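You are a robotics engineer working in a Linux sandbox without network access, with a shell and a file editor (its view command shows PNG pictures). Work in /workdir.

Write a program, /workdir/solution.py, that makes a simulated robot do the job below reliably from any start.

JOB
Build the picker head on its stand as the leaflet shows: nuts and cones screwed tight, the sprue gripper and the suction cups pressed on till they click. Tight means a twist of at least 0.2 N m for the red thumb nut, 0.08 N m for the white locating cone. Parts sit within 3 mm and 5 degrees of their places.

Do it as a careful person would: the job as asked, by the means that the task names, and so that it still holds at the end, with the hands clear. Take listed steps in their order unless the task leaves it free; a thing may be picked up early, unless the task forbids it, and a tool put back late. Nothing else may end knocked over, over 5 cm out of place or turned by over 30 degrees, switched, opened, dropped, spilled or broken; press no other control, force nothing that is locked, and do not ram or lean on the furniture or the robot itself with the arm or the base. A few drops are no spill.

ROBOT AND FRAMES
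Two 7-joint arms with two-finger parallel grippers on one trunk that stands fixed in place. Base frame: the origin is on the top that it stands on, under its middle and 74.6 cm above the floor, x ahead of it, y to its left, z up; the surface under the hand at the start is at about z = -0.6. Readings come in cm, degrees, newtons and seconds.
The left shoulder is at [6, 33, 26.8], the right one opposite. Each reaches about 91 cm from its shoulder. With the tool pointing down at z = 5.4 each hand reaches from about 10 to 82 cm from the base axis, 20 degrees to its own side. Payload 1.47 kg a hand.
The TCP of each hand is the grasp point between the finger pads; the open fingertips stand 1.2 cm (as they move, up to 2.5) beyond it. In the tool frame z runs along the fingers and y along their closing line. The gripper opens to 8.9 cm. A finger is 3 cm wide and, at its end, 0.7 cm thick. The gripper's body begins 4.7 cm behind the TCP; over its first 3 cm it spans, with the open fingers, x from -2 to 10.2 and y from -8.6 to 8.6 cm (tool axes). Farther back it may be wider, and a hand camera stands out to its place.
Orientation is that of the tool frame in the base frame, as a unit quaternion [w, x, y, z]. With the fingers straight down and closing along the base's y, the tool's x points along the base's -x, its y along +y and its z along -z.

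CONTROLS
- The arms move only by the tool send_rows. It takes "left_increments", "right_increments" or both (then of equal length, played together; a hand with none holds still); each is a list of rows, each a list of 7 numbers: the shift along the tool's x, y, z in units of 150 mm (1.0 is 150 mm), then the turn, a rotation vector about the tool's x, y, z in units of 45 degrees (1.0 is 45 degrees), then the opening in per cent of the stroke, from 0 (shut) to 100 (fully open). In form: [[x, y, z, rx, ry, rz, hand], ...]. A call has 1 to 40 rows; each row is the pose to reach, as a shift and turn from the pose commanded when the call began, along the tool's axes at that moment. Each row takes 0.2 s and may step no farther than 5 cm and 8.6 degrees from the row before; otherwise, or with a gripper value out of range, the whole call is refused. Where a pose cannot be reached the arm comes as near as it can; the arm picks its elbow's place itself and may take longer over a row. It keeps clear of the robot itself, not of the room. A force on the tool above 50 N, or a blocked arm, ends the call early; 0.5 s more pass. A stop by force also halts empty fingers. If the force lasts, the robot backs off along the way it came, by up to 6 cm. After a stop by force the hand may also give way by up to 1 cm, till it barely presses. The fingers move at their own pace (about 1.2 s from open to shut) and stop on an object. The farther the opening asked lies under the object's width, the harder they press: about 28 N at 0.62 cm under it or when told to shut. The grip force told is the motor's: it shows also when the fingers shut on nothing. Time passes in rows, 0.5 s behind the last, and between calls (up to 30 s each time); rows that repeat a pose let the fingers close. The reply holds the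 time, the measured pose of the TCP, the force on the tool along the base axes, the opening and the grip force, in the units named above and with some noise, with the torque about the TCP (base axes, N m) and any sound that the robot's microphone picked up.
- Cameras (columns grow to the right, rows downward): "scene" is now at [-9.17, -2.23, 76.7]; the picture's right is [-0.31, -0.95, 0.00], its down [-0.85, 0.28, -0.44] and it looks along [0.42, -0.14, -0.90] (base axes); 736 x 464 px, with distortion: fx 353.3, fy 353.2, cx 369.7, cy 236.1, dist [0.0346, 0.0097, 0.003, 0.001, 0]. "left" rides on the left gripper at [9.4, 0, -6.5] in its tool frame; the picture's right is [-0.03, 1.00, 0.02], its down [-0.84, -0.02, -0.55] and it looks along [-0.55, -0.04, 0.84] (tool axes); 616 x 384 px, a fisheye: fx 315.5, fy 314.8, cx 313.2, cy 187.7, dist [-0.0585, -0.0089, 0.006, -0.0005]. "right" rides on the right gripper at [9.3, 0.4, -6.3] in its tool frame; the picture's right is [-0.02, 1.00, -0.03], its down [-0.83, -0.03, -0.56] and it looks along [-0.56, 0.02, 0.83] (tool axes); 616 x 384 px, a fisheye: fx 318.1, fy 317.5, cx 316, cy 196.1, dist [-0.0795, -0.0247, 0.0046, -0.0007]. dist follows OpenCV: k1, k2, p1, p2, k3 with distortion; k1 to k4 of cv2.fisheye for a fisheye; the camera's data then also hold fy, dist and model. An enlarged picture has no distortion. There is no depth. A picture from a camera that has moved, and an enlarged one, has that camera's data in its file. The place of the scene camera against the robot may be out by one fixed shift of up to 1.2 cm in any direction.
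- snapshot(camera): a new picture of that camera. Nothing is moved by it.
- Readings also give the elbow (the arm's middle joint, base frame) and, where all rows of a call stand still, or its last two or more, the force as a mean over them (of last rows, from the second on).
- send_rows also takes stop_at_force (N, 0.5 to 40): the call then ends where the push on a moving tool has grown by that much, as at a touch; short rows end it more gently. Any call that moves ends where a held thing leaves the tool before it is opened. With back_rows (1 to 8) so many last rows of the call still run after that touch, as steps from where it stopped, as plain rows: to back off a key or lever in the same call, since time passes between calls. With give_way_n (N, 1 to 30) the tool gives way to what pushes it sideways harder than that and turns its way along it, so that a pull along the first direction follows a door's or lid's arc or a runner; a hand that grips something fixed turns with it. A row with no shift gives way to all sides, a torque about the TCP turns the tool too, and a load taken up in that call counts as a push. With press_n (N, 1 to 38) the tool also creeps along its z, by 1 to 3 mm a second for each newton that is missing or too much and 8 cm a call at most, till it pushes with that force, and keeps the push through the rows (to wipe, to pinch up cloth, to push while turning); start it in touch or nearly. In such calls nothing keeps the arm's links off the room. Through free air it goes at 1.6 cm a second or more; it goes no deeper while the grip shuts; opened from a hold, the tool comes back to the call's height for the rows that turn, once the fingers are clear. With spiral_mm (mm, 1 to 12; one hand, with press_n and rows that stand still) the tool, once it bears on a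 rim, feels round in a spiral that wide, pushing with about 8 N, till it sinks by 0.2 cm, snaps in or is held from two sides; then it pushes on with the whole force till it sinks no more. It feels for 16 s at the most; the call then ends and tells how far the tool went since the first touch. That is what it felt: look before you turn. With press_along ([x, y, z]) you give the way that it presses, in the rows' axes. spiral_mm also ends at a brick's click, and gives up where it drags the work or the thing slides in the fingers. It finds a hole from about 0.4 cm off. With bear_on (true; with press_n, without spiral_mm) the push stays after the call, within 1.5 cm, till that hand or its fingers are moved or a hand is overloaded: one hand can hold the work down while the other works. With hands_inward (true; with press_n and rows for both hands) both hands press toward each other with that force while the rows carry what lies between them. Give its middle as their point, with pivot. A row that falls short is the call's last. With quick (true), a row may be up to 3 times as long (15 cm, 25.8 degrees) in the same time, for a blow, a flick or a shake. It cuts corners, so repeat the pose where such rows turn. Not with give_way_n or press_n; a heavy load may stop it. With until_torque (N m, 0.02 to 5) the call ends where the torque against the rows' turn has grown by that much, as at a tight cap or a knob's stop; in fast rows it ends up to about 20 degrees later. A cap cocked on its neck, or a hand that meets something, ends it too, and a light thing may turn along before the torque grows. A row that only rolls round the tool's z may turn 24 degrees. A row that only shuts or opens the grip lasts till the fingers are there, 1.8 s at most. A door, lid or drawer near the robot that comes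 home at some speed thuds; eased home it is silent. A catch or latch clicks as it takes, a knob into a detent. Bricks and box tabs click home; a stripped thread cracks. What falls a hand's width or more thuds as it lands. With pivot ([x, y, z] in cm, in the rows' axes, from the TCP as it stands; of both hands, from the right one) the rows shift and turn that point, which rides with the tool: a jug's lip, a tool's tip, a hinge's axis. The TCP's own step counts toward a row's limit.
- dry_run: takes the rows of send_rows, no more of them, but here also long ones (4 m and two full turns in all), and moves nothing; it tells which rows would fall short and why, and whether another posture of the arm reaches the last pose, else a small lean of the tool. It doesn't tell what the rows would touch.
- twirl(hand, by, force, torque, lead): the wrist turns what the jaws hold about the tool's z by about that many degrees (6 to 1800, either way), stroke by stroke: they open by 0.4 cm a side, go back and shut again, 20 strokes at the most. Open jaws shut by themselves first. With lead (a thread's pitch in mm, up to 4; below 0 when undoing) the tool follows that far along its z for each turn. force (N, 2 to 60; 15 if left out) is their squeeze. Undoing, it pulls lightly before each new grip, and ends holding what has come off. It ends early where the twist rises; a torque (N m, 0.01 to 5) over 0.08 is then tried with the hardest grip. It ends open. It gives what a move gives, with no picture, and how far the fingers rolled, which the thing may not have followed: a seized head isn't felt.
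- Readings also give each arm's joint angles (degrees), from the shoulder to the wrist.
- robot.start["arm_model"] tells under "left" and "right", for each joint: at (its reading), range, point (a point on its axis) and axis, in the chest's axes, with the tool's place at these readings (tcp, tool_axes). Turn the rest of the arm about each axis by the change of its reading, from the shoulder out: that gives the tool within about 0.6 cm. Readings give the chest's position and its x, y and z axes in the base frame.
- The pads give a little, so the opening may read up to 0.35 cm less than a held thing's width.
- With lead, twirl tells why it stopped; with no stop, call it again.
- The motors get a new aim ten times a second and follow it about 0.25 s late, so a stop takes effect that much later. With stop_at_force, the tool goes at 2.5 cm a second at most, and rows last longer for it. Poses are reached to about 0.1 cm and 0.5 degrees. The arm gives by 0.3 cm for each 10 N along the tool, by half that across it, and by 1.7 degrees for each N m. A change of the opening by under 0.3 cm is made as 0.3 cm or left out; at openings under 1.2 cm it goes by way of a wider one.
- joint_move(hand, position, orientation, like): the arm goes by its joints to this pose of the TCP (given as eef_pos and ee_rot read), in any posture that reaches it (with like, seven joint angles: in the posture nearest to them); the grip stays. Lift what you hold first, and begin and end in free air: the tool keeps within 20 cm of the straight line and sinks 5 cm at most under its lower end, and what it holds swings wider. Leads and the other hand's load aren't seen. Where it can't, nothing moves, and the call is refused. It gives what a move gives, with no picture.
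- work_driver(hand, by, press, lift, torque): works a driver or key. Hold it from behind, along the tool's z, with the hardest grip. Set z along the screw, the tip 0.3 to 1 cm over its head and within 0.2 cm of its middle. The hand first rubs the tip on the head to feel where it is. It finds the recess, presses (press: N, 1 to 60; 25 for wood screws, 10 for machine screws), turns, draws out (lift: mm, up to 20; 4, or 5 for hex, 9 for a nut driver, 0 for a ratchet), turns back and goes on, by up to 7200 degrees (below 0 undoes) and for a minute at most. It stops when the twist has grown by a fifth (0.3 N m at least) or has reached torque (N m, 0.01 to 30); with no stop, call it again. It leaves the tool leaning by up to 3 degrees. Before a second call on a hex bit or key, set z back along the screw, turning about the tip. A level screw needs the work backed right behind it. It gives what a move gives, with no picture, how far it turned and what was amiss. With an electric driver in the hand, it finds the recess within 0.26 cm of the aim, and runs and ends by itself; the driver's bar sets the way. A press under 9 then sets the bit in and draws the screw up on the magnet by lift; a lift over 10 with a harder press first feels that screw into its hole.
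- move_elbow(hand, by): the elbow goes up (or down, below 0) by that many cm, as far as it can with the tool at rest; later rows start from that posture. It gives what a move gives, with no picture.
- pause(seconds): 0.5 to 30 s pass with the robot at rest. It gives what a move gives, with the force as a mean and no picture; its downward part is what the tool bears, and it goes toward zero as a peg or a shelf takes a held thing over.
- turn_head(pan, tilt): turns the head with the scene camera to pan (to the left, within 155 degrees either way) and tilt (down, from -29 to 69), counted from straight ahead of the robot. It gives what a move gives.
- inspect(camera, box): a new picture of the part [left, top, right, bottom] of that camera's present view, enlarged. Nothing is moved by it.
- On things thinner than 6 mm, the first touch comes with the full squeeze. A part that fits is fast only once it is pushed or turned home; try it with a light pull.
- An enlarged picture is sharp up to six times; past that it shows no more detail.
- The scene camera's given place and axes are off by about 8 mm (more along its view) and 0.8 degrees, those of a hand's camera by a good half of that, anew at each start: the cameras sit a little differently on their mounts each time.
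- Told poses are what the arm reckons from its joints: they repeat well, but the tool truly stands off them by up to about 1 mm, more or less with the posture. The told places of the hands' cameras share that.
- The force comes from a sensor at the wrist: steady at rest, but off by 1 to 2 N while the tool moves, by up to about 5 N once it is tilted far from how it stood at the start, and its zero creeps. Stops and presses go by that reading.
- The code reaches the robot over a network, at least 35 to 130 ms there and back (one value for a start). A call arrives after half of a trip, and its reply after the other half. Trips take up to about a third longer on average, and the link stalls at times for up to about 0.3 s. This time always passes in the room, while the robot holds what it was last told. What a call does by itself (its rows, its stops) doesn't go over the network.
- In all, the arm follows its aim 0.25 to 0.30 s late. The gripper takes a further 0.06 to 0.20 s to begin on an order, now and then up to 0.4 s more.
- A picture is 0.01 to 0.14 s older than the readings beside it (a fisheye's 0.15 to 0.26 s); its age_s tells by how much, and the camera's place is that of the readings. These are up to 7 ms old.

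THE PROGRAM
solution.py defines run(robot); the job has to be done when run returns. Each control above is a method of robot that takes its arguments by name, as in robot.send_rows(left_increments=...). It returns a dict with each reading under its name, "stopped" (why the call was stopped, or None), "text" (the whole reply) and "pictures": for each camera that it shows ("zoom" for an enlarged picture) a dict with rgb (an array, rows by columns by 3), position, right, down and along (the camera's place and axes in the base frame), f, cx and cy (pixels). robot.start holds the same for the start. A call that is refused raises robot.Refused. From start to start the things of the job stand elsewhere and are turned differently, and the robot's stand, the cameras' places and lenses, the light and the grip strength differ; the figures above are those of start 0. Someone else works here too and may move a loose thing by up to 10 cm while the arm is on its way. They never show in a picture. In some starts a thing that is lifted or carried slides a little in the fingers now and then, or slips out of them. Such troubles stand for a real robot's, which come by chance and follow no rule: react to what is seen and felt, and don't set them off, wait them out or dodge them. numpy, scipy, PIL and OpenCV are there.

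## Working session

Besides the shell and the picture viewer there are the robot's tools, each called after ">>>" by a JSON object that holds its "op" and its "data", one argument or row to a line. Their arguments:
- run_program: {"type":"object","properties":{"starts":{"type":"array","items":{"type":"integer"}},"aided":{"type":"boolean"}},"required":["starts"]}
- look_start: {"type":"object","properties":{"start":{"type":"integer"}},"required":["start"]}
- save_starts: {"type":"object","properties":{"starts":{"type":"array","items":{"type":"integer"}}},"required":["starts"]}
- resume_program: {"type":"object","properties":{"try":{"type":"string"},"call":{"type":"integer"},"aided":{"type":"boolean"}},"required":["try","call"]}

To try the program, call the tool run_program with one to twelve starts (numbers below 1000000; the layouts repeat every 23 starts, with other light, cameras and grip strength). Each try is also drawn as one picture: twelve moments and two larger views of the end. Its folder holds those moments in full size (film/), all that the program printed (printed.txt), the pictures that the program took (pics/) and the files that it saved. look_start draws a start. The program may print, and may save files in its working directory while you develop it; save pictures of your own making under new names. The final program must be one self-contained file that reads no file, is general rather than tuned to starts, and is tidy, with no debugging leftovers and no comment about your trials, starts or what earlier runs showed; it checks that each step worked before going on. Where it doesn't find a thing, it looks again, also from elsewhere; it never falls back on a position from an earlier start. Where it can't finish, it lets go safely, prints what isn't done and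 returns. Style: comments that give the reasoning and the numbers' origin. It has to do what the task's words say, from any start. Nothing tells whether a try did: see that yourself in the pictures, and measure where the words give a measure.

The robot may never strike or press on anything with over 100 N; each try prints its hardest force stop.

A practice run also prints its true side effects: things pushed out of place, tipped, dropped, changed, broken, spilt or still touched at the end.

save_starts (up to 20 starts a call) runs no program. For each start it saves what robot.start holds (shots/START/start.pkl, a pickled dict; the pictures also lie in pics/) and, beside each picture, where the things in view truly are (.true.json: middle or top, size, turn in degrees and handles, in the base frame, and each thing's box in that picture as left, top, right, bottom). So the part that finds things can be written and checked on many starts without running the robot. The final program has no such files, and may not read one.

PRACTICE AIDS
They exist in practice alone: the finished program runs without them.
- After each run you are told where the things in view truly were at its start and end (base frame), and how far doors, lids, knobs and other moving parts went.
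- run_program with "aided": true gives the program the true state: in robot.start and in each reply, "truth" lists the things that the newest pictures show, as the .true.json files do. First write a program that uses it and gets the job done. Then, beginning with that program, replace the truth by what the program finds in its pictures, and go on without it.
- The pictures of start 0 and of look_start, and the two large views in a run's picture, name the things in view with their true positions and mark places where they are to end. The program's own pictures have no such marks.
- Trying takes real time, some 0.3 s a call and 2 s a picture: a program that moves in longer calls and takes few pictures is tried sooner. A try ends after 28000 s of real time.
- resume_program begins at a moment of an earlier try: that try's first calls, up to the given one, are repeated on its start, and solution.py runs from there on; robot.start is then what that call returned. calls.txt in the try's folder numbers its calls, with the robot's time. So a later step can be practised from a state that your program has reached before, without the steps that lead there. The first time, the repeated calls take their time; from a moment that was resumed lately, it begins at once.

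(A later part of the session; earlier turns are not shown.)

```bash
cd /workdir && cat src/d_arm.py
```

```text
# ---------------------------------------------------------------- the arms

def between(corners, step, degrees):
    """Poses along straight lines from the first corner (left out) through the others."""
    poses = []
    for a, b in zip(corners, corners[1:]):
        count = max(norm(b.p - a.p) / step, norm(turn_vector(a.R.T @ b.R)) / degrees, 1)
        poses += [a.towards(b, share) for share in np.linspace(0, 1, int(np.ceil(count)) + 1)[1:]]
    return poses


class Trouble(Exception):
    """A step did not go as planned. With `look_again`, things may lie elsewhere now."""

    def __init__(self, what, look_again=True):
        super().__init__(what)
        self.look_again = look_again


class Link:
    """The line to the robot; it keeps the newest readings and counts the clicks heard."""

    def __init__(self, robot):
        self.robot, self.readings, self.clicks = robot, dict(robot.start), 0

    def __call__(self, control, **arguments):
        try:
            reply = getattr(self.robot, control)(**arguments)
        except self.robot.Refused as refusal:
            raise Trouble(f"the robot refused: {refusal}", look_again=False) from refusal
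        self.readings.update(reply)
        self.clicks += any(line.startswith("heard") and ("snap" in line or "click" in line)
                           for line in reply["text"].splitlines())
        return reply


class Arm:
    def __init__(self, link, name):
        self.link, self.name = link, name
        start = link.robot.start
        model, chest = start["arm_model"][name], np.array(start["chest position"])
        self.zero = np.array(model["at"])
        self.limits = np.array(model["range"]) + np.outer([5, 3, 5, 1, 5, 5, 8], [1, -1])
        self.points, self.axes = np.array(model["point"]) + chest, unit(np.array(model["axis"]))
        self.tool = Pose(np.array(model["tool_axes"]).T, model["tcp"] + chest)
        upright, points, axes = self.forward(np.zeros(7))
        self.shoulder, self.senses = points[0], np.sign(axes.sum(1))
        self.links = points[3] - points[0], points[5] - points[3], upright.p - points[5]
        self.opening = FULL_OPENING
        self.load = None                                  # the part held, in the tool's frame
        self.inward = -np.sign(self.shoulder[1])          # the arms are mirror images
        self.camera = Camera()
        self.lens = View(start["pictures"][name], self.camera)
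        self.mount = self.pose.inverse() @ self.lens.told

    def reading(self, what):
        return np.array(self.link.readings[f"{self.name}_{what}"], float)

    @property
    def pose(self):
        w, x, y, z = self.reading("ee_rot")
        return Pose(Rotation.from_quat([x, y, z, w]).as_matrix(), self.reading("eef_pos"))

    @property
    def joints(self):
        return self.reading("joint angles")

    @property
    def width(self):
        return float(self.reading("gripper_width"))

    def forward(self, joints):
        """The tool's pose, and a point and the direction of each joint's axis."""
        R, shift, points, axes = np.eye(3), np.zeros(3), [], []
        for point, axis, angle in zip(self.points, self.axes, joints - self.zero):
            points.append(R @ point + shift)
            axes.append(R @ axis)
            R = R @ turn(axis, angle)
            shift = points[-1] - R @ point
        return Pose(R, shift) @ self.tool, np.array(points), np.array(axes)

    def balls(self, joints):
        """Balls that fill the arm: its column, its upper arm, its forearm and its wrist."""
        tool, points, axes = self.forward(joints)
        axes = axes * self.senses[:, None]
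        shoulder, elbow, wrist = points[1::2]
        out, up, across, on = axes[1] * self.inward, axes[2], -axes[3] * self.inward, axes[4]

        def chain(radius, *corners):
            return balls(np.vstack([spaced(a, b, 4.1) for a, b in zip(corners, corners[1:])]), radius)

        return (chain(5, shoulder - 24 * Z, shoulder),
                chain(5.3, shoulder - out, shoulder + 8 * out, shoulder + 8 * out + 15 * up,
                      shoulder + 13 * up, shoulder + 22 * up),
                chain(4.9, elbow - 2 * across, elbow + 7 * across, wrist + 6 * across - 24 * on,
                      wrist - 20 * on, wrist - 10 * on),
                chain(4.2, wrist - 8 * on, wrist + 4 * axes[5], wrist - 4 * axes[5], wrist,
                      tool(-25 * Z), tool(-17 * Z)))

    def posture(self, goal):
        """Joint angles for a pose with the elbow straight up and the wrist least bent, or None.

        Each angle of the last joint fixes the wrist's place and so the arm's triangle. The
        right one is where the forearm stands square to the axis of the sixth joint."""
        upper, fore, hand = self.links
        l1, l2 = norm(upper), norm(fore)

        def solve(q7):
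            x6 = -np.cos(q7)[:, None] * goal.R[:, 0] + np.sin(q7)[:, None] * goal.R[:, 1]
            y6 = -np.sin(q7)[:, None] * goal.R[:, 0] - np.cos(q7)[:, None] * goal.R[:, 1]
            x, y, z = (goal.p - hand[2] * goal.axis - hand[0] * x6 - self.shoulder).T
            q1, slope, span = np.arctan2(y, x), np.arctan2(np.hypot(x, y), z), norm([x, y, z], axis=0)
            c1, c2 = ((a * a + span ** 2 - b * b) / (2 * a * span) for a, b in ((l1, l2), (l2, l1)))
            q2 = slope - np.arccos(np.clip(c1, -1, 1)) - np.arctan2(upper[0], upper[2])
            lean = slope + np.arccos(np.clip(c2, -1, 1)) - np.arctan2(fore[0], fore[2])
            x4 = np.c_[np.cos(lean) * np.cos(q1), np.cos(lean) * np.sin(q1), -np.sin(lean)]
            z4 = np.c_[np.sin(lean) * np.cos(q1), np.sin(lean) * np.sin(q1), np.cos(lean)]
            q5 = np.arctan2(-(x4 * y6).sum(1), y6[:, 1] * np.cos(q1) - y6[:, 0] * np.sin(q1))
            q6 = np.arctan2(-(z4 * x6).sum(1), z4 @ goal.axis)
            joints = np.degrees([q1, q2, 0 * q1, lean - q2, q5, q6, q7]).T * self.senses
            return joints, (z4 * y6).sum(1), c1 < 0.995

        grid = np.linspace(-np.pi, np.pi, 91)
        skew = solve(grid)[1]
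        k = np.flatnonzero(skew[:-1] * skew[1:] <= 0)
        joints, skew, reached = solve(grid[k] + (grid[1] - grid[0]) * skew[k] / (skew[k] - skew[k + 1]))
        free = (joints > self.limits[:, 0]) & (joints < self.limits[:, 1])
        joints = joints[reached & free.all(1) & (abs(skew) < 0.02) & (abs(joints[:, 4]) < 115)]
        return joints[abs(joints[:, 4]).argmin()] if len(joints) else None

    def perch(self, bearing, reach, height, yaw=0):
        """A pose with the fingers down, by its bearing and its reach from this arm's column.
        At yaw 0 the camera is on the far side, and the last joint in the middle of its range."""
        return Pose(pointing_down(bearing + 180 + yaw),
                    [*(self.shoulder + reach * toward(bearing))[:2], height])

    def rows(self, poses):
        here, percent = self.pose.inverse(), 100 * self.opening / FULL_OPENING
        return [[*(by.p / 15).tolist(), *(turn_vector(by.R) / 45).tolist(), percent]
                for by in (here @ pose for pose in poses)]

    def send(self, rows, **options):
        return self.link("send_rows", **{f"{self.name}_increments": rows}, **options)

    def follow(self, corners, step=3.0, **options):
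        """Through the poses in straight lines, `step` cm or 7 degrees a row at most."""
        poses = between([self.pose, *corners], step, 7)
        # 24 rows turn by less than half a turn, so a row's rotation vector is never in doubt.
        for k in range(0, len(poses), 24):
            reply = self.send(self.rows(poses[k:k + 24]), **options)
            if reply["stopped"]:
                break
        return reply

    def slide(self, goal, step=2.0, **options):
        return self.follow([goal], step, **options)

    def stay(self, count=1, **options):
        return self.send([[0.0] * 6 + [100 * self.opening / FULL_OPENING]] * count, **options)

    def set_opening(self, opening):
        self.opening = float(np.clip(opening, 0, FULL_OPENING))
        return self.stay()

    def is_gripping(self):
        """Empty fingers reach the opening asked and stop pressing; even a soft cup takes 5 N.
        Rubber may spring back for a moment, so slack fingers get time to close again."""
        for _ in range(3):
            if self.reading("grasp_force") > 2:
                return True
            self.stay(2)
        return False

    def bear_down(self, most):
        """Push by 3 to 5 N more at each step, till a click or a force. The loaded arm also gives
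        sideways, by 2 mm for each 10 N. That would tip the work, so each step steers it back."""
        start, clicks, rows = self.pose, self.link.clicks, []
        for _ in range(24):
            rows += self.rows([Pose(start.R, [*start.p[:2], self.pose.p[2] - 0.15])])
            if self.send(rows[-1:])["stopped"]:
                return
            if (self.link.clicks > clicks or self.reading("contact_force")[2] > most
                    or self.pose.p[2] < start.p[2] - 1):
                break
        # Rows count from the pose commanded, not from the one reached: all steps are taken back.
        back = -np.sum(rows, 0)[:6]
        self.send([[*(share * back).tolist(), rows[0][6]] for share in (0.3, 0.6, 1)])

    def swing(self, joints):
        """Straight through the joints' space, in legs so short that the robot takes no detour.
        Rows would let the elbow drift, so they serve only where a leg is refused."""
        start = self.joints
        count = int(abs(joints - start)[:6].max() / 45) + 1
        for leg in np.linspace(start, joints, 6 * count + 1)[1:].reshape(count, 6, 7):
            poses = [self.forward(step)[0] for step in leg]
            x, y, z, w = Rotation.from_matrix(poses[-1].R).as_quat().tolist()
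            try:
                reply = self.link("joint_move", hand=self.name, position=poses[-1].p.tolist(),
                                  orientation=[w, x, y, z], like=leg[-1].tolist())
            except Trouble:
                reply = self.follow(poses)
            self.check_arrival(reply, poses[-1])

    def glide(self, goal, step=2.0):
        """A straight move through free air."""
        self.check_arrival(self.slide(goal, step), goal)

    def check_arrival(self, reply, goal):
        self.check_grip()
        if reply["stopped"] or norm(self.pose.p - goal.p) > 1:
            raise Trouble(f"the {self.name} arm was held up", look_again=bool(reply["stopped"]))

    def check_grip(self):
        if self.load and not self.is_gripping():
            name, self.load = self.load.kind.name, None
            raise Trouble(f"the {name} left the fingers")

    def can_follow(self, corners):
        """The robot's own word on a straight way, by its model of itself."""
        rows = self.rows(between([self.pose, *corners], 3, 20))
        reply = self.link("dry_run", **{f"{self.name}_increments": rows})
        return "would fall short" not in reply["text"]

    def picture(self, point=None, radius=None):
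        """A picture from this hand, enlarged to a ball about a point if one is given."""
        if point is None:
            return self.link("snapshot", camera=self.name)["pictures"][self.name]
        local = (self.pose @ self.mount @ self.camera.fix).local(point)
        half = np.clip(self.lens.focal[0] * np.arctan(radius / norm(local)), 40, 190)
        middle = np.clip(self.lens.pixels(local), half, self.lens.size - half)
        box = np.r_[middle - half, middle + half].astype(int).tolist()
        return self.link("inspect", camera=self.name, box=box)["pictures"]["zoom"]
```

```bash
cd /workdir && cat src/e_finding.py src/f_room.py
```

```text
# ---------------------------------------------------------- finding things

class Chart:
    """A grid over the bench on which pictures are laid, as if seen from straight above."""

    def __init__(self, views, low, high, cell, known=()):
        self.views, self.cell = views, cell
        self.places = lattice(*(np.arange(a, b, cell) for a, b in zip(low[:2], high[:2])), [0])[:, :, 0]
        self.masks = [view.uncovered(known) for view in views]
        self.free = np.ones(self.places.shape[:2], bool)      # not taken up by a known thing
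        self.on_bench = self.free.copy()
        self.layers = {}

    def layer(self, colour, level):
        """For each view, how much each place shows of a colour and how well it is seen."""
        for view, mask in zip(self.views, self.masks):
            pixels = view.project(self.places + level * Z)
            steepness = unit(view.pose.p - self.places - level * Z)[..., 2]
            yield sample(view.colours[colour], pixels), sample(mask, pixels) * steepness ** 4

    def mean(self, colour, level):
        key = colour, round(2 * level) / 2
        if key not in self.layers:
            shown, seen = np.swapaxes(list(self.layer(*key)), 0, 1)
            self.layers[key] = (shown * seen).sum(0) / (seen.sum(0) + 1e-3)
        return self.layers[key] * self.free

    def hidden(self, level, share=0.01):
        """The places at a level through which under this share of the pictures show the bench."""
        shown, seen = np.swapaxes(list(self.layer("bench", level)), 0, 1)
        seen = seen > 0.01
        return ((seen & (shown > 0.3)).sum(0) < share * seen.sum(0)) & self.free & self.on_bench

    def cross_out(self, body, margin):
        """Leave out the places that a body takes up, at any height."""
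        near = norm((self.places - body.middle)[..., :2], axis=-1) < body.radius + margin
        heights = body.skin(max(body.radius / 8, 0.4))[:, 2]
        for z in np.linspace(heights.min(), heights.max(), 5):
            self.free[near] &= body.distance(self.places[near] + z * Z, margin + 0.1) > margin

    def match(self, body, image, level, yaws):
        """Where a layer best fills a body's section at a level and leaves its rim empty.
        The body is given at x = y = 0. Gives the merit, at most 1, and the body at that place."""
        steps = np.arange(0, body.radius + norm(body.middle[:2]) + 1.5, self.cell)
        patch = lattice(*[np.r_[-steps[:0:-1], steps]] * 2, [level])[:, :, 0]
        gap = replace(body, shape=Shape(body.shape.solids[:1])).distance(patch, 9)
        inside, rim = gap < 0.05, (gap > 0.3) & (gap < 0.9 + body.radius / 12)
        kernel = (inside / inside.sum() - rim / rim.sum()).astype(np.float32)
        image, found = image.astype(np.float32), []
        for yaw in yaws:
            spin = cv2.getRotationMatrix2D((len(steps) - 1,) * 2, float(yaw), 1)
            merit = cv2.filter2D(image, -1, cv2.warpAffine(kernel, spin, kernel.shape),
                                 borderType=cv2.BORDER_CONSTANT) * self.on_bench
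            found.append((merit.max(), yaw, merit.argmax()))
        merit, yaw, index = max(found)
        return merit, body.at(Pose(turn(Z, yaw), self.places.reshape(-1, 3)[index]) @ body.pose)


def find_bench(views):
    """The bench top as a thin slab whose x points to its far edge."""
    chart = Chart(views, (-60, -120), (110, 120), 1.0)
    shown = ndimage.binary_opening(chart.mean("bench", 0) > 0.8, iterations=2)
    labels, _ = ndimage.label(ndimage.binary_closing(shown, iterations=2))
    large = (labels > 0) & (np.bincount(labels.ravel())[labels] > 120)
    middle, (size_x, size_y), yaw = cv2.minAreaRect(chart.places[large][:, :2].astype(np.float32))
    if size_x > size_y:
        size_x, size_y, yaw = size_y, size_x, yaw + 90
    return fixed(Box(size_x, size_y, -1, 0), pose=Pose(turn(Z, wrap(2 * yaw) / 2), (*middle, 0)))


def inset(bench, points):
    """How far inside the bench's outline points lie."""
    return (bench.shape.half - abs(bench.pose.local(points)))[..., :2].min(-1)


def bench_chart(views, bench, cell, known):
    corners = bench.skin(200)
    chart = Chart(views, corners.min(0) - 2, corners.max(0) + 2, cell, [*MAST, *ARM_PLUGS, *known])
    chart.on_bench = inset(bench, chart.places) > 1.5
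    for foot in ARM_FEET:
        chart.free &= norm(chart.places - foot.pose.p, axis=-1) > 7
    return chart


def find_leaflet(views, bench, level):
    chart = bench_chart(views, bench, 1.0, [])
    merit, leaflet = chart.match(Body(LEAFLET_SHAPE, Pose(p=level * Z)), chart.hidden(level),
                                 level + 0.1, range(0, 180, 2))
    if merit < 0.35:
        return None
    guesses = [replace(leaflet.spun(yaw), scale=scale)
               for yaw in spaced(-4.5, 4.5, 1.5) for scale in spaced(0.92, 1.08, 0.02)]
    views = [view.only("bench") for view in views]
    leaflet = search_body(views, guesses, 4.5, 0.5)
    return fit_body(views, leaflet, [1, 1, 0.01, 0.01, 0.01, 2], reach=0.8)[0]


def find_stand(views, bench, known):
    """The stand's rough place: the one dark square of its size."""
    chart = bench_chart(views, bench, 0.5, [*ARM_FEET, *known])
    merit, stand = chart.match(Body(STAND, Pose(p=4 * Z)), chart.mean("dark", 3.5), 3.5, range(0, 90, 5))
    if merit < 0.25:
        return None
    guesses = [stand.spun(quarter + yaw) for quarter in (0, 90) for yaw in range(-15, 16, 3)]
    return search_body(views, guesses, 2, 0.4)


def sight_stand(view, stand, quarters):
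    """The stand as one close picture shows it: its place, and its outline on the edges there."""
    fits = []
    for quarter in quarters:
        guesses = [replace(stand.spun(quarter + yaw), scale=stand.scale * factor)
                   for yaw in spaced(-3, 3, 1.5) for factor in spaced(0.88, 1.12, 0.03)]
        body = search_body([view], guesses, 1.8, 0.2)
        fits.append(fit_body([view], body, [1, 1, 1, 1.5, 1.5, 2], reach=0.3))
    body, share = max(fits, key=lambda fit: fit[1])
    return (body, Outline(view, body, view.own_bodies).match(3)) if share > 0.35 else (stand, None)


def adjust_cameras(outlines, stand, cameras, top=None):
    """Fit the stand's place and size and the cameras' seats to all outlines at once. Each
    picture may have been taken 0.5 mm off its told place. `top` is the plate's felt height."""
    def unpack(x):
        pose = Pose(turn(Z, heading(stand.pose.R[:, 0]) + x[3]), start + x[:3])
        fixes = [Pose().nudged(step) for step in x[5:17].reshape(2, 6)]
        return Body(STAND, pose, 1 + x[4]), fixes, x[17:].reshape(-1, 3)

    def misses(x):
        body, fixes, slips = unpack(x)
        return np.concatenate([
            o.misses(body, (o.view.told @ fixes[cameras.index(o.view.camera)]).shifted(slip))
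            for o, slip in zip(outlines, slips)])

    start = np.array([*stand.pose.p[:2], stand.pose.p[2] if top is None else top])
    spread = np.r_[2, 2, 1 if top is None else 0.02, 3, 0.1, [0.5] * 12, [0.05] * 3 * len(outlines)]
    x, weights = np.zeros(len(spread)), np.concatenate([o.weights for o in outlines]) / 10
    for tolerance in (100, 30, 10, 3, 1.5, 1):
        x = robust_fit(misses, weights * tolerance ** 2, x, spread, tolerance)
    stand, fixes, _ = unpack(x)
    for camera, fix in zip(cameras, fixes):
        camera.fix = fix
    return stand


def resting_parts(kind, scale, level):
    """A part in each of its resting poses, with its grip point over x = y = 0."""
    for R in kind.rests:
        part = Part(kind.shape, Pose(R), scale, kind)
        yield part.shifted(-part.grip_point).resting_on(level)


def match_part(chart, part):
    yaws = [0] if part.spins_freely else range(0, 180, 3) if part.kind is RAIL else range(0, 360, 10)
    level = part.grip_point[2]
    return chart.match(part, chart.mean(part.kind.colour, level), level, yaws)


def fit_resting(views, part, span, others):
    """A resting part's exact place and the share of its outline seen, from a rough place."""
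    step = max(0.1, 1.2 / max(view.pixels_per_cm(part.middle) for view in views))
    swing = np.degrees(0.7 / part.radius)
    yaws = [0] if part.spins_freely else spaced(-swing, swing, swing / 3)
    fits = []
    for end in (0, 180) if 45 < part.lean < 135 and part.kind is not RAIL else (0,):
        body = search_body(views, [part.swung(end + yaw) for yaw in yaws], span, step, others)
        spread = [0.3, 0.3, 0.02, 0.05, 0.05, 0.01 if part.spins_freely else 4]
        fits.append(fit_body(views, body, spread, others, reach=2 * step))
    return max(fits, key=lambda fit: fit[1])


def best_views(views, body, others, count=3):
    """The views that show the most of a body, and from nearest."""
    def worth(view):
        points = body.skin(1.5)
        seen = view.shows(view.project(points)) & in_sight(points, view.pose.p, others)
        return seen.mean() * view.pixels_per_cm(body.middle) * sample(
            view.unhidden, view.project(points)[None]).mean()

    return sorted(views, key=worth)[-count:]


def pick_out(chart, kind, scale, level, others):
    """How sure the most likely part of a kind on a chart is, by colour and edges, and that part."""
    matches = [match_part(chart, part) for part in resting_parts(kind, scale, level)]
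    best, found = max(merit for merit, _ in matches), [(0, None)]
    for rest, (merit, part) in enumerate(matches):
        if merit > max(0.7 * best, 0.15):
            part, share = fit_resting(best_views(chart.views, part, others), part, 0.8, others)
            # Where the pictures leave it open, a part more likely lies in its steadiest way.
            found.append((merit / 2 + share - 0.1 * (rest > 0), part))
    return max(found, key=lambda pair: pair[0])


class Haze:
    """How well pictures agree on a part's colour at each point in space. It serves to find a
    dropped part, which may lie on or against anything."""

    def __init__(self, views, kind, known):
        self.views, self.kind, self.known = views, kind, known
        hiding = [body for body in known if body.shape not in (STAND, STAND_FOOT, ARM_FOOT)]
        alike = [body for body in hiding if getattr(body, "kind", kind).colour == kind.colour]
        # A pixel that a known thing covers speaks neither for the part nor against it.
        self.images = [np.maximum(view.colours[kind.colour] * view.uncovered(alike),
                                  0.35 * (1 - view.uncovered(hiding))) for view in views]

    def __call__(self, points):
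        return np.mean([sample(image, view.project(points))
                        for view, image in zip(self.views, self.images)], 0)

    def peaks(self, low, high, is_possible):
        """The places in a box where the colour is densest, the best first."""
        points = lattice(*(np.arange(a, b, 0.5) for a, b in zip(low, high)))
        haze = ndimage.gaussian_filter([self(plane) for plane in points], 1.3)
        tops = (haze == ndimage.maximum_filter(haze, 11)) & (haze > 0.4) & is_possible(points)
        return list(points[tops][np.argsort(-haze[tops])])

    def part_at(self, place, scale):
        """The part at a peak, and the share of its outline seen. Many random attitudes each creep
        to where they fill the colour best; the edges then choose among them."""
        shape, random, count = self.kind.shape, np.random.default_rng(0), 300
        skin = scale * (shape.solids[0].skin(0.9) - shape.middle)
        turns = Rotation.random(count, random).as_matrix()
        places, merits = np.tile(place, (count, 1)), np.zeros(count)
        for size in np.geomspace(1.5, 0.1, 120):
            twists = random.normal(0, size / norm(shape.half), (count, 3))
            new_turns = Rotation.from_rotvec(twists).as_matrix() @ turns
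            new_places = places + random.normal(0, size / 2, (count, 3))
            merit = self(skin @ new_turns.transpose(0, 2, 1) + new_places[:, None]).mean(1)
            k = merit > merits
            turns[k], places[k], merits[k] = new_turns[k], new_places[k], merit[k]
        guesses = [Part(shape, Pose(turns[k], places[k]) @ Pose(p=-scale * shape.middle), scale,
                        self.kind) for k in np.argsort(-merits)[:120]]
        found = [search_body(self.views, guesses[k::8], 0.45, 0.15, self.known, (X, Y, Z))
                 for k in range(8)]
        for reach in (0.4, 0.25):
            part, share = max((fit_body(self.views, part, [0.5] * 3 + [20] * 3, self.known, reach=reach)
                               for part in found), key=lambda fit: fit[1])
            found = [part, part.swung(180, part.pose.R[:, 0])]
        return part, share


class Clutter:
    """Whatever else stands on the bench: the space that few pictures see through."""

    def __init__(self, chart, level):
        footprint = ndimage.binary_opening(chart.hidden(level, 0.4), np.ones((2, 2)))
        heights = np.cumprod([chart.hidden(level + z, 0.2) for z in range(1, 10)], 0).sum(0)
        heights = ndimage.maximum_filter(heights * footprint, 5)
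        # What is 9 cm high may have a top too thin to show, like an aerial.
        heights = footprint * np.where(heights < 9, heights + 2, TALLEST_THING - 7)
        filled = heights[..., None] > np.arange(TALLEST_THING)
        self.field = ndimage.distance_transform_edt(~np.pad(filled, 12)).astype(np.float32) - 0.5
        self.corner = chart.places[0, 0] + level * Z - 12
        self.middle, self.radius = self.corner, np.inf

    def distance(self, points, within):
        cells = np.moveaxis(points - self.corner, -1, 0)
        return np.minimum(ndimage.map_coordinates(self.field, cells, order=1, cval=within), within)
# ---------------------------------------------------------------- the room

AMPLE = 2.0                  # a gap beyond this is as good as any
SELF_GAP = 0.5               # what the robot itself keeps between its links


class Room:
    """What is known of the robot's surroundings. The bench stands in a corner, with a wall
    along its far edge and one along its right end."""

    def __init__(self, bench):
        self.bench = bench
        self.level = TALLEST_THING            # until the bench has been looked over
        self.stand = self.leaflet = self.rack = self.clutter = None
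        self.loose, self.built = [], []

    @property
    def scale(self):
        return self.stand.scale

    def fixtures(self):
        foot = self.stand and replace(self.stand, shape=STAND_FOOT)
        return [body for body in (self.stand, foot, self.rack, self.leaflet, *self.built) if body]

    def bodies(self, but=()):
        return [b for b in (*self.fixtures(), *self.loose, *ROBOT_BASE) if b not in but]

    def obstacles(self, but=()):
        """Each obstacle with the margin that its uncertain place calls for."""
        margins = {self.leaflet: 1.0, self.rack: 0.15, MAST[0]: SELF_GAP, MAST[1]: SELF_GAP}
        return [*((body, margins.get(body, 0)) for body in self.bodies(but)),
                *[(self.clutter, 0.5)] * bool(self.clutter)]

    def seat(self, kind, place):
        """A part as it is to sit."""
        return Part(kind.shape, Pose(self.stand.pose.R, self.stand.point(place)), self.scale, kind)

    def floor_gap(self, balls):
        """Well past the bench's edge nothing has been looked at, so the hand stays high there."""
        floor = np.where(inset(self.bench, balls[:, :3]) < -12, TALLEST_THING - 5, self.level)
        return (balls[:, 2] - balls[:, 3] - floor).min()

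    def gap(self, balls, obstacles):
        points, radii = balls[:, :3], balls[:, 3]
        local, half = self.bench.pose.local(points), self.bench.shape.half
        least = np.minimum(half[0] - local[:, 0], half[1] + local[:, 1]) - 3
        middle = points.mean(0)
        size = norm(points - middle, axis=1).max()
        for body, margin in obstacles:
            within = radii.max() + margin + AMPLE
            if norm(body.middle - middle) < body.radius + size + within:
                least = np.minimum(least, body.distance(points, within) - margin)
        return min((least - radii).min(), AMPLE)

    def map_fixtures(self, views):
        """The leaflet and the other things that are no parts. Until the stand is measured, the
        parts count as clutter, and the bench as level with the robot's feet."""
        self.leaflet = find_leaflet(views, self.bench, self.level) or self.leaflet
        chart = bench_chart(views, self.bench, 1.0, self.fixtures() + self.loose)
        for body in self.bodies():
            chart.cross_out(body, 2)
        self.clutter = Clutter(chart, self.level)

    def map_parts(self, views, doubted):
        """Find the rack and the loose parts, large ones first: a small pattern also fits on a
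        piece of a large thing. `doubted` are places where close looks found nothing."""
        self.rack, self.loose = None, []
        chart = bench_chart(views, self.bench, 0.25, self.fixtures())
        if self.leaflet:
            chart.cross_out(self.leaflet, 1)
        rack = Body(RACK_SHAPE, Pose(p=self.level * Z), self.scale)
        merit, rack = chart.match(rack, chart.mean("pale", rack.middle[2]), rack.middle[2],
                                  range(0, 180, 3))
        if merit > 0.6:
            near = best_views(views, rack, self.bodies())
            rack = search_body(near, [rack.spun(yaw) for yaw in spaced(-3, 3, 1)], 0.8, 0.2)
            self.rack = fit_body(near, rack, [0.3, 0.3, 0.01, 0.01, 0.01, 2], reach=0.3)[0]
            chart.cross_out(self.rack, 0.8)
        for kind in (RAIL, SPRUE, CONE, STEM, NUT, CUP):
            found, wanted, free = [], self.lacking(kind), chart.free.copy()
            # Glare or a bystander may have a part's colour, so the unsure ones get rivals.
            while sum(sureness > 0.9 for sureness, _ in found) < wanted > len(found) - 3:
                sureness, part = pick_out(chart, kind, self.scale, self.level, self.bodies())
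                if not part:
                    break
                doubts = sum(level_distance(part.middle, place) < 2 for place in doubted)
                found.append((sureness - 0.2 * doubts, part))
                chart.cross_out(part, 0.6)
            chart.free = free
            for sureness, part in heapq.nlargest(wanted, found, key=lambda pair: pair[0]):
                if sureness > 0.5:
                    self.loose.append(part)
                    chart.cross_out(part, 0.6)

    def lacking(self, kind):
        return len(kind.seats) - sum(part.kind is kind for part in self.built + self.loose)

    def free_spots(self, arms, near):
        """Roomy places on the bench, best first: near a point and in easy reach of both arms."""
        half = self.bench.shape.half - 7
        spots = self.bench.pose(lattice(*(spaced(-h, h, 2) for h in half[:2]), [0]).reshape(-1, 3))
        spots[:, 2] = self.level + 1
        space = np.min([body.distance(spots, 11) - margin for body, margin in self.obstacles()], 0)
        space = np.minimum(space, level_distance(spots, self.stand.middle) - 11)
        cost = np.maximum(10 - space, 0) + level_distance(spots, near) / 15
        cost += np.maximum(15 - inset(self.bench, spots), 0) / 2
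        for arm in arms:
            cost += np.maximum(abs(level_distance(spots, arm.shoulder) - 43) - 16, 0) / 2
        cost += np.maximum(14 - spots[:, 0], 0)         # beside and behind the mast it is cramped
        found = []
        for k in np.argsort(cost):
            if len(found) < 14 and space[k] > 4 and all(norm(spots[k] - s) > 5 for s in found):
                found.append(spots[k])
        return [spot - Z for spot in found]
```

```bash
cd /workdir && cat src/g_planner.py
```

```text
# ---------------------------------------------------------------- planning

HOVER = 7.0                  # the hand comes in a straight line from this far
LEVERS = np.radians([55, 55, 20, 40, 25, 25, 11])      # cm that the hand goes per degree of a joint


def ball_gap(some, others):
    return (cdist(some[:, :3], others[:, :3]) - some[:, 3:] - others[:, 3]).min()


def shortest_way(places, is_clear):
    """The stops from place 0 to place 1, or None. A leg is checked only when it is needed."""
    lengths, queue, reached = cdist(places, places), [(0, 0, [0])], set()
    while queue:
        _, gone, way = heapq.heappop(queue)
        if way[-1] in reached or (len(way) > 1 and not is_clear(*way[-2:])):
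            continue
        if way[-1] == 1:
            return way[1:]
        reached.add(way[-1])
        for k in {1, *np.argsort(lengths[way[-1]])[:28].tolist()} - reached:
            so_far = gone + lengths[way[-1], k] + 5
            heapq.heappush(queue, (so_far + lengths[k, 1], so_far, [*way, k]))
    return None


def levelling(held, pitch):
    """How a held part would lean if let go at a pitch of the tool, and the pitch that spares it
    the tipping."""
    part = held.moved(Pose(pointing_down(0, pitch)))
    tipping = turn_onto(part.upward, Z)
    return angle_between(tipping @ part.pose.axis, Z), pitch + turn_vector(tipping)[1]


def fall_of(held, width, pitch):
    """Leaning pads can't bring every part all the way down: how far it has to be let fall."""
    tool = Pose(pointing_down(0, pitch))
    hand = np.vstack(hand_balls(round(width, 1)))
    return max(held.moved(tool).bottom + 0.05 - (tool(hand[:, :3])[:, 2] - hand[:, 3]).min(), 0)


def ways_to_set_down(held, width):
    """Lean, pitch and fall, the most upright first. Past these pitches the hand meets the bench."""
    ways = {(round(lean), round(pitch, 1))
            for lean, pitch in (levelling(held, pitch) for pitch in (0, -36, 36, 66))}
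    for lean, pitch in sorted(ways, key=lambda way: (way[0], abs(way[1]))):
        if -38 < pitch < 68 and (fall := fall_of(held, width, pitch)) < 1.3:
            yield lean, pitch, fall


def closings(part):
    """The tool's yaws at which level fingers close squarely on a part, and its width there."""
    if part.spins_freely:
        return [(yaw, part.size[1]) for yaw in range(0, 360, 15)]
    axes = [Z, np.cross(part.pose.axis, Z), part.pose.axis] if part.kind.is_round else part.pose.R.T
    return [(heading(axis) + side, size) for axis, size in zip(axes, part.size)
            if abs(axis[2]) < 0.7 and size < FULL_OPENING - 1 for side in (-90, 90)]


@dataclass(frozen=True)
class Grip:
    """A way to take a part."""
    yaw: float
    pitch: float = 0
    aside: float = 0             # the fingers' level shift along their pads, from the grip point

    def closing(self, part):
        if part.spins_freely:
            return self.yaw, part.size[1]
        return min(closings(part), key=lambda closing: abs(wrap(closing[0] - self.yaw)))

    def serves_to_mount(self, part):
        return (not self.pitch and abs(self.aside) < (3 if part.kind is RAIL else 0.95)
                and self.closing(part)[1] == part.size[1])

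    def holding(self, part):
        """The part in the tool's frame, and its width between the fingers."""
        return part.moved(self.pose(part).inverse()), self.closing(part)[1]

    def least_lean(self, part):
        """How near to upright the part can be set down. Only a squat one bears a short fall."""
        return min((lean for lean, _, fall in ways_to_set_down(*self.holding(part))
                    if not fall or part.kind in (NUT, CUP)), default=np.inf)

    def pose(self, part):
        """The grip point comes to the middle of the level line across the 3.1 cm pads. Leaning
        pads reach it with a corner, which goes deeper, but stays 2.2 mm over the bench."""
        yaw, width = self.closing(part)
        depth = part.grip_point[2] - part.bottom - (0.22 if self.pitch else 0.3)
        if part.lean < 45:
            usual = part.scale * (part.kind.grip_z - part.kind.tip_z)
            depth = min(depth, usual + 0.7 * bool(self.pitch))
        sine, cosine = abs(np.sin(np.radians(self.pitch))), np.cos(np.radians(self.pitch))
        from_corner = min(depth / max(sine, 1e-6), 3.1) / 2
        R = pointing_down(yaw, self.pitch)
        in_tool = [np.sign(self.pitch) * (from_corner - 1.55),
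                   (part.grip_point - part.middle) @ R[:, 1],
                   fingertip(width) - (depth - from_corner * sine) / cosine]
        return Pose(R, part.grip_point - R @ in_tool + self.aside * toward(yaw))


@dataclass
class Reach:
    """A hand's pose at its work, with the straight way there."""
    arm: Arm
    pose: Pose
    back: np.ndarray             # from the pose to where the straight way begins
    opening: float
    cost: float = 0

    @property
    def hover(self):
        return self.pose.shifted(self.back)


class Planner:
    def __init__(self, room, arms):
        self.room, self.arms = room, arms
        self.shunned = []        # reaches that went badly
        self.random = np.random.default_rng(0)

    @contextmanager
    def trying(self, reach):
        """A reach that ends in trouble costs more from then on, so that another gets its turn."""
        try:
            yield
        except Trouble:
            self.shunned.append(reach)
            raise

    def other(self, arm):
        return self.arms[arm is self.arms[0]]

    def hand(self, pose, opening):
        return [np.c_[pose(group[:, :3]), group[:, 3]] for group in hand_balls(round(opening, 1))]

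    def whole_arm(self, arm, joints):
        fingers, palm = self.hand(arm.forward(joints)[0], FULL_OPENING)
        return np.vstack([*arm.balls(joints), fingers[::15], palm[::7]])

    def gaps(self, arm, pose, joints, opening, obstacles, load=None, other=None):
        """The gaps left over the bench, about the fingers, the hand, the arm and the load, and
        between the links. Without `other`, only the other arm's column counts: the rest can yield."""
        fingers, palm = self.hand(pose, opening)
        carried = balls(load.moved(pose).skin(0.6) if load else np.empty((0, 3)), 0)
        yield self.room.floor_gap(np.vstack([fingers, palm, carried]))
        yield self.room.gap(fingers, obstacles)
        yield self.room.gap(palm, obstacles)
        column, upper, fore, wrist = arm.balls(joints)
        links = np.vstack([upper, fore, wrist]) + [0, 0, 0, 0.5]
        yield min(self.room.gap(links, obstacles), self.room.floor_gap(wrist))
        if load:
            yield self.room.gap(carried, obstacles)
        hand = np.vstack([fingers[::3], palm, carried[::3]])
        other = column * [1, -1, 1, 1.1] if other is None else other
        yield min(ball_gap(hand, np.vstack([column, upper, fore, other])) - SELF_GAP,
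                  ball_gap(wrist, np.vstack([column, upper])) - SELF_GAP,
                  ball_gap(links, other) - SELF_GAP, AMPLE)

    def price(self, reach, obstacles):
        """Add what narrow gaps and a cramped arm cost; infinite if the reach can't be made."""
        arm, worst, postures = reach.arm, 0, []
        for share in (0, 1, 0.25, 0.6):
            pose, cost = reach.pose.shifted(share * reach.back), 0
            postures.append(arm.posture(pose))
            if postures[-1] is None or np.ptp(postures, 0).max() > 220:
                return np.inf
            for k, gap in enumerate(self.gaps(arm, pose, postures[-1], reach.opening, obstacles)):
                if gap < 0:
                    return np.inf
                if k:            # to come near the bench is a reach's purpose
                    cost += 1 / (gap + 0.3) - 1 / (AMPLE + 0.3)
            worst = max(worst, cost)
        to_limits = abs(postures[0][:, None] - arm.limits).min()
        again = sum(4 if norm(turn_vector(old.pose.R.T @ reach.pose.R)) < 25 else 1
                    for old in self.shunned if old.arm is arm and norm(old.pose.p - reach.pose.p) < 4)
        return reach.cost + worst + max(25 - to_limits, 0) / 15 + again

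    @staticmethod
    def cheapest(options, price):
        """The option (a reach, then its details) of least price, or None. A price is never
        under the reach's own cost, so the search can end early."""
        best, least = None, np.inf
        for option in sorted(options, key=lambda option: option[0].cost):
            if option[0].cost + 0.15 >= least:
                break
            cost = price(*option)
            if cost < least:
                best, least = (replace(option[0], cost=cost), *option[1:]), cost
        return best

    def picking(self, part, arms, suits, try_hard=True):
        """The best reach and grip for a part, among the grips that suit, or None."""
        obstacles = self.room.obstacles([part])
        # The shapes have no holes: what a part overlaps already is what it stands in or on.
        skin = part.skin(0.4)
        gaps = {body: body.distance(skin, 0.4).min() for body in self.room.bodies([part])}
        bodies = [body for body, gap in gaps.items() if gap > -0.2]
        most = 7.4 if part.kind is RAIL else 1.2       # farther aside, the pads would miss it

        def options(grips):
            for grip in filter(suits, grips):
                pose, width = grip.pose(part), grip.closing(part)[1]
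                backs = (Z, -pose.axis) if grip.pitch else (Z,)
                for arm, slack, back in itertools.product(arms, (1.4, 0.6), backs):
                    cost = (abs(grip.pitch) / 40 + 2.6 * (grip.aside / most) ** 2 + 2 * (width > 3.5)
                            + 0.6 * (slack < 1) + 0.2 * (back is not Z)
                            + abs(level_distance(pose.p, arm.shoulder) - 40) / 60)
                    yield Reach(arm, pose, HOVER * back, width + slack, cost), grip

        def price(reach, grip):
            cost = self.price(reach, obstacles)
            if cost == np.inf:
                return cost
            way_out = np.vstack([skin + share * reach.back for share in (0.2, 0.45, 0.7, 1)])
            if any(body.distance(way_out, 0.4).min() < gaps[body] - 0.1 for body in bodies):
                return np.inf
            seen = in_sight(part.skin(1.0), reach.hover(reach.arm.mount.p), bodies)
            return cost + 4 * (1 - seen.mean())

        yaws, asides = [yaw for yaw, _ in closings(part)], most * np.array([0, 0.3, -0.3, 0.7, -0.7])
        usual = itertools.product(yaws, (0, 15, -15, 27, -27, -35, 40, 52, 62), asides)
        # In a tight corner, the few grips that fit may lie between the usual ones.
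        odd = self.random.uniform([0, -37, -most], [360, 55, most], (50 * len(yaws) * try_hard, 3))
        odd[::2, 1] = 0
        return (self.cheapest(options(itertools.starmap(Grip, usual)), price)
                or self.cheapest(options(itertools.starmap(Grip, odd)), price))

    def mounting(self, arms, seat):
        """The best reach from above to a seat, such that what the hand holds fits there, or None."""
        options = []
        for arm, (yaw, width), slack in itertools.product(arms, closings(seat), (1.0, 0.6)):
            pose = Grip(yaw, 0, arm.load.grip_point[0] if arm.load else 0).pose(seat)
            if Grip(yaw).serves_to_mount(seat):
                # The camera sees most of the stand when it hangs over the stand's middle.
                cost = (level_distance(pose(arm.mount.p), self.room.stand.middle) / 10
                        + 0.6 * (slack < 1) + 2 * (level_distance(arm.pose.p, pose.p) > 10))
                options.append((Reach(arm, pose, (seat.kind.entry + HOVER) * Z, width + slack, cost),))
        obstacles = self.room.obstacles()
        best = self.cheapest(options, lambda reach: self.price(reach, obstacles))
        return best and best[0]

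    def can_twirl(self, reach):
        """A twirl may roll the hand all the way round; it minds the robot, but not the room."""
        obstacles = self.room.obstacles(ROBOT_BASE)
        return all(self.room.gap(self.hand(reach.pose @ Pose(turn(Z, roll)), reach.opening)[1],
                                 obstacles) > 0 for roll in range(0, 360, 10))

    def direct(self, seat):
        """The part, reach and grip that best fill a seat in one go, or None."""
        plans = []
        for arm in self.arms:
            mounting = self.mounting([arm], seat)
            for part in self.room.loose:
                if mounting and part.kind is seat.kind and part.lean < 10:
                    best = self.picking(part, [arm], lambda grip: grip.serves_to_mount(part))
                    if best:
                        plans.append((best[0].cost + mounting.cost, part, *best))
        return min(plans, key=lambda plan: plan[0])[1:] if plans else None

    def will_be_shut_in(self, part):
        """The rails overhang the plate: would a part be hard to take when its turn comes?"""
        if level_distance(part.middle, self.room.stand.middle) > 17 or part.kind is RAIL:
            return False
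        later, step = copy.copy(self.room), KINDS.index(part.kind)
        later.built = [later.seat(kind, place) for kind in KINDS[:step + 1] for place in kind.seats]
        later.loose = [other for other in later.loose if other.kind in KINDS[step:]]
        best = Planner(later, self.arms).picking(part, self.arms, lambda grip: True)
        return not best or best[0].cost > 4

    def putting(self, arm, held, width, near, but=()):
        """The best reach that sets a held part on the bench, as near to upright as can be, or None."""
        obstacles, spots = self.room.obstacles(but), self.room.free_spots(self.arms, near)

        def price(reach):
            part = held.moved(reach.pose)
            if self.room.gap(balls(part.skin(1.0), 1.5), obstacles) < 0:
                return np.inf
            cost, part = self.price(reach, obstacles), part.settled(self.room.level)
            if cost < np.inf and part.lean > 10:         # it has to be taken up once more
                cost += 3 * (not self.picking(
                    part, self.arms, lambda grip: grip.least_lean(part) < part.lean - 45, False))
            return cost

        for _, pitch, fall in ways_to_set_down(held, width):
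            options = []
            for (rank, spot), yaw in itertools.product(enumerate(spots), range(0, 360, 30)):
                part = held.moved(Pose(pointing_down(yaw, pitch)))
                pose = Pose(pointing_down(yaw, pitch), spot - [*part.middle[:2], part.bottom - fall])
                for slant in range(1 + (abs(pitch) > 10)):
                    back, cost = HOVER * unit(Z - slant * pose.axis), rank / 4 + 0.1 * slant
                    options.append((Reach(arm, pose, back, width + 1.4, cost),))
            best = self.cheapest(options, price)
            if best:
                return best[0]
        return None

    def moving(self, part):
        """The reach and the grip by which to take a part to a roomy spot, nearer to upright if
        that can be done, or None."""
        def suits(grip):
            return grip not in failed and grip.least_lean(part) < most_lean

        for most_lean in (max(part.lean - 45, 10), 190):
            failed = []
            while len(failed) < 6 and (best := self.picking(part, self.arms, suits)):
                reach, grip = best
                held, width = grip.holding(part)
                put = self.putting(reach.arm, held, width, part.middle, [part])
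                if put and held.moved(put.pose).lean < most_lean:
                    return best
                failed.append(grip)
        return None

    def route(self, arm, goal):
        """Postures through which an arm gets to another with room to spare, or None. They are
        sought among raised and drawn-in forms of both ends, then among blends of those."""
        obstacles, rest = self.room.obstacles(), self.other(arm)
        other = self.whole_arm(rest, rest.joints)

        def gaps(joints):
            return np.array([*self.gaps(arm, arm.forward(joints)[0], joints, arm.opening, obstacles,
                                        arm.load, other)])

        def is_free(joints):
            """Only near an end may a gap be under 1 cm, and hardly narrower than it is there."""
            needed = [at_end - 0.12 for end, at_end in ends if norm((joints - end) * LEVERS) < 8]
            found = gaps(joints)
            return all(found > np.min([*needed, np.ones_like(found)], 0))

        @lru_cache(maxsize=None)
        def is_clear(a, b):
            count = norm((stops[a] - stops[b]) * LEVERS) // 1.5
            shares = np.arange(1, count + 1) * 0.618 % 1        # well spread from the first on
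            return all(is_free(stops[a] + share * (stops[b] - stops[a])) for share in shares)

        stops = [arm.joints, goal]
        ends = [(end, gaps(end)) for end in stops]
        if ends[1][1].min() < -0.05:
            return None
        # A twirl leaves the elbow swung out; the shoulder alone lifts the hand from any posture.
        more = [arm.joints - lift * arm.senses * (np.arange(7) == 1) for lift in (12, 25)]
        for end in (arm.pose, arm.forward(goal)[0]):
            bearing = heading(end.p - arm.shoulder)
            yaws = heading(end.R[:, 1]) + 90 - bearing, 90, -90
            more += [arm.posture(end.shifted(rise * Z)) for rise in (5, 12, 24)]
            more += [arm.posture(arm.perch(bearing, reach, height, yaw)) for yaw in yaws
                     for reach, height in ((32, 22), (21, 42), (36, 42))]
        for _ in range(3):
            stops += [joints for joints in more if joints is not None and is_free(joints)]
            way = shortest_way(np.array(stops) * LEVERS, is_clear)
            if way:
                return [stops[k] for k in way]
            a, b = self.random.choice(stops, (2, 100))
            more = a + self.random.random((100, 1)) * (b - a) + self.random.normal(0, 15, a.shape)
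            more = np.clip(more * (np.arange(7) != 2), *arm.limits.T)
        return None

    def parkings(self, arm, work):
        """Postures in which an arm leaves room for the other's balls, the best first."""
        obstacles, found = self.room.obstacles(), []
        for bearing, reach, yaw in itertools.product(range(-150, 61, 15), (26, 40), (0, 90, -90)):
            pose = arm.perch(arm.inward * bearing, reach, 40, yaw)
            joints = arm.posture(pose)
            if joints is not None and min(self.gaps(arm, pose, joints, arm.opening, obstacles)) > 1.5:
                gap = ball_gap(self.whole_arm(arm, joints)[8:], work)
                if gap > SELF_GAP:
                    # Drawn in, an arm leans its elbow back over the work.
                    cost = abs(bearing + 75) / 60 + abs(yaw) / 300 - reach / 20
                    found.append((cost - min(gap, 7), joints))
        return [joints for _, joints in sorted(found, key=lambda pair: pair[0])]
```

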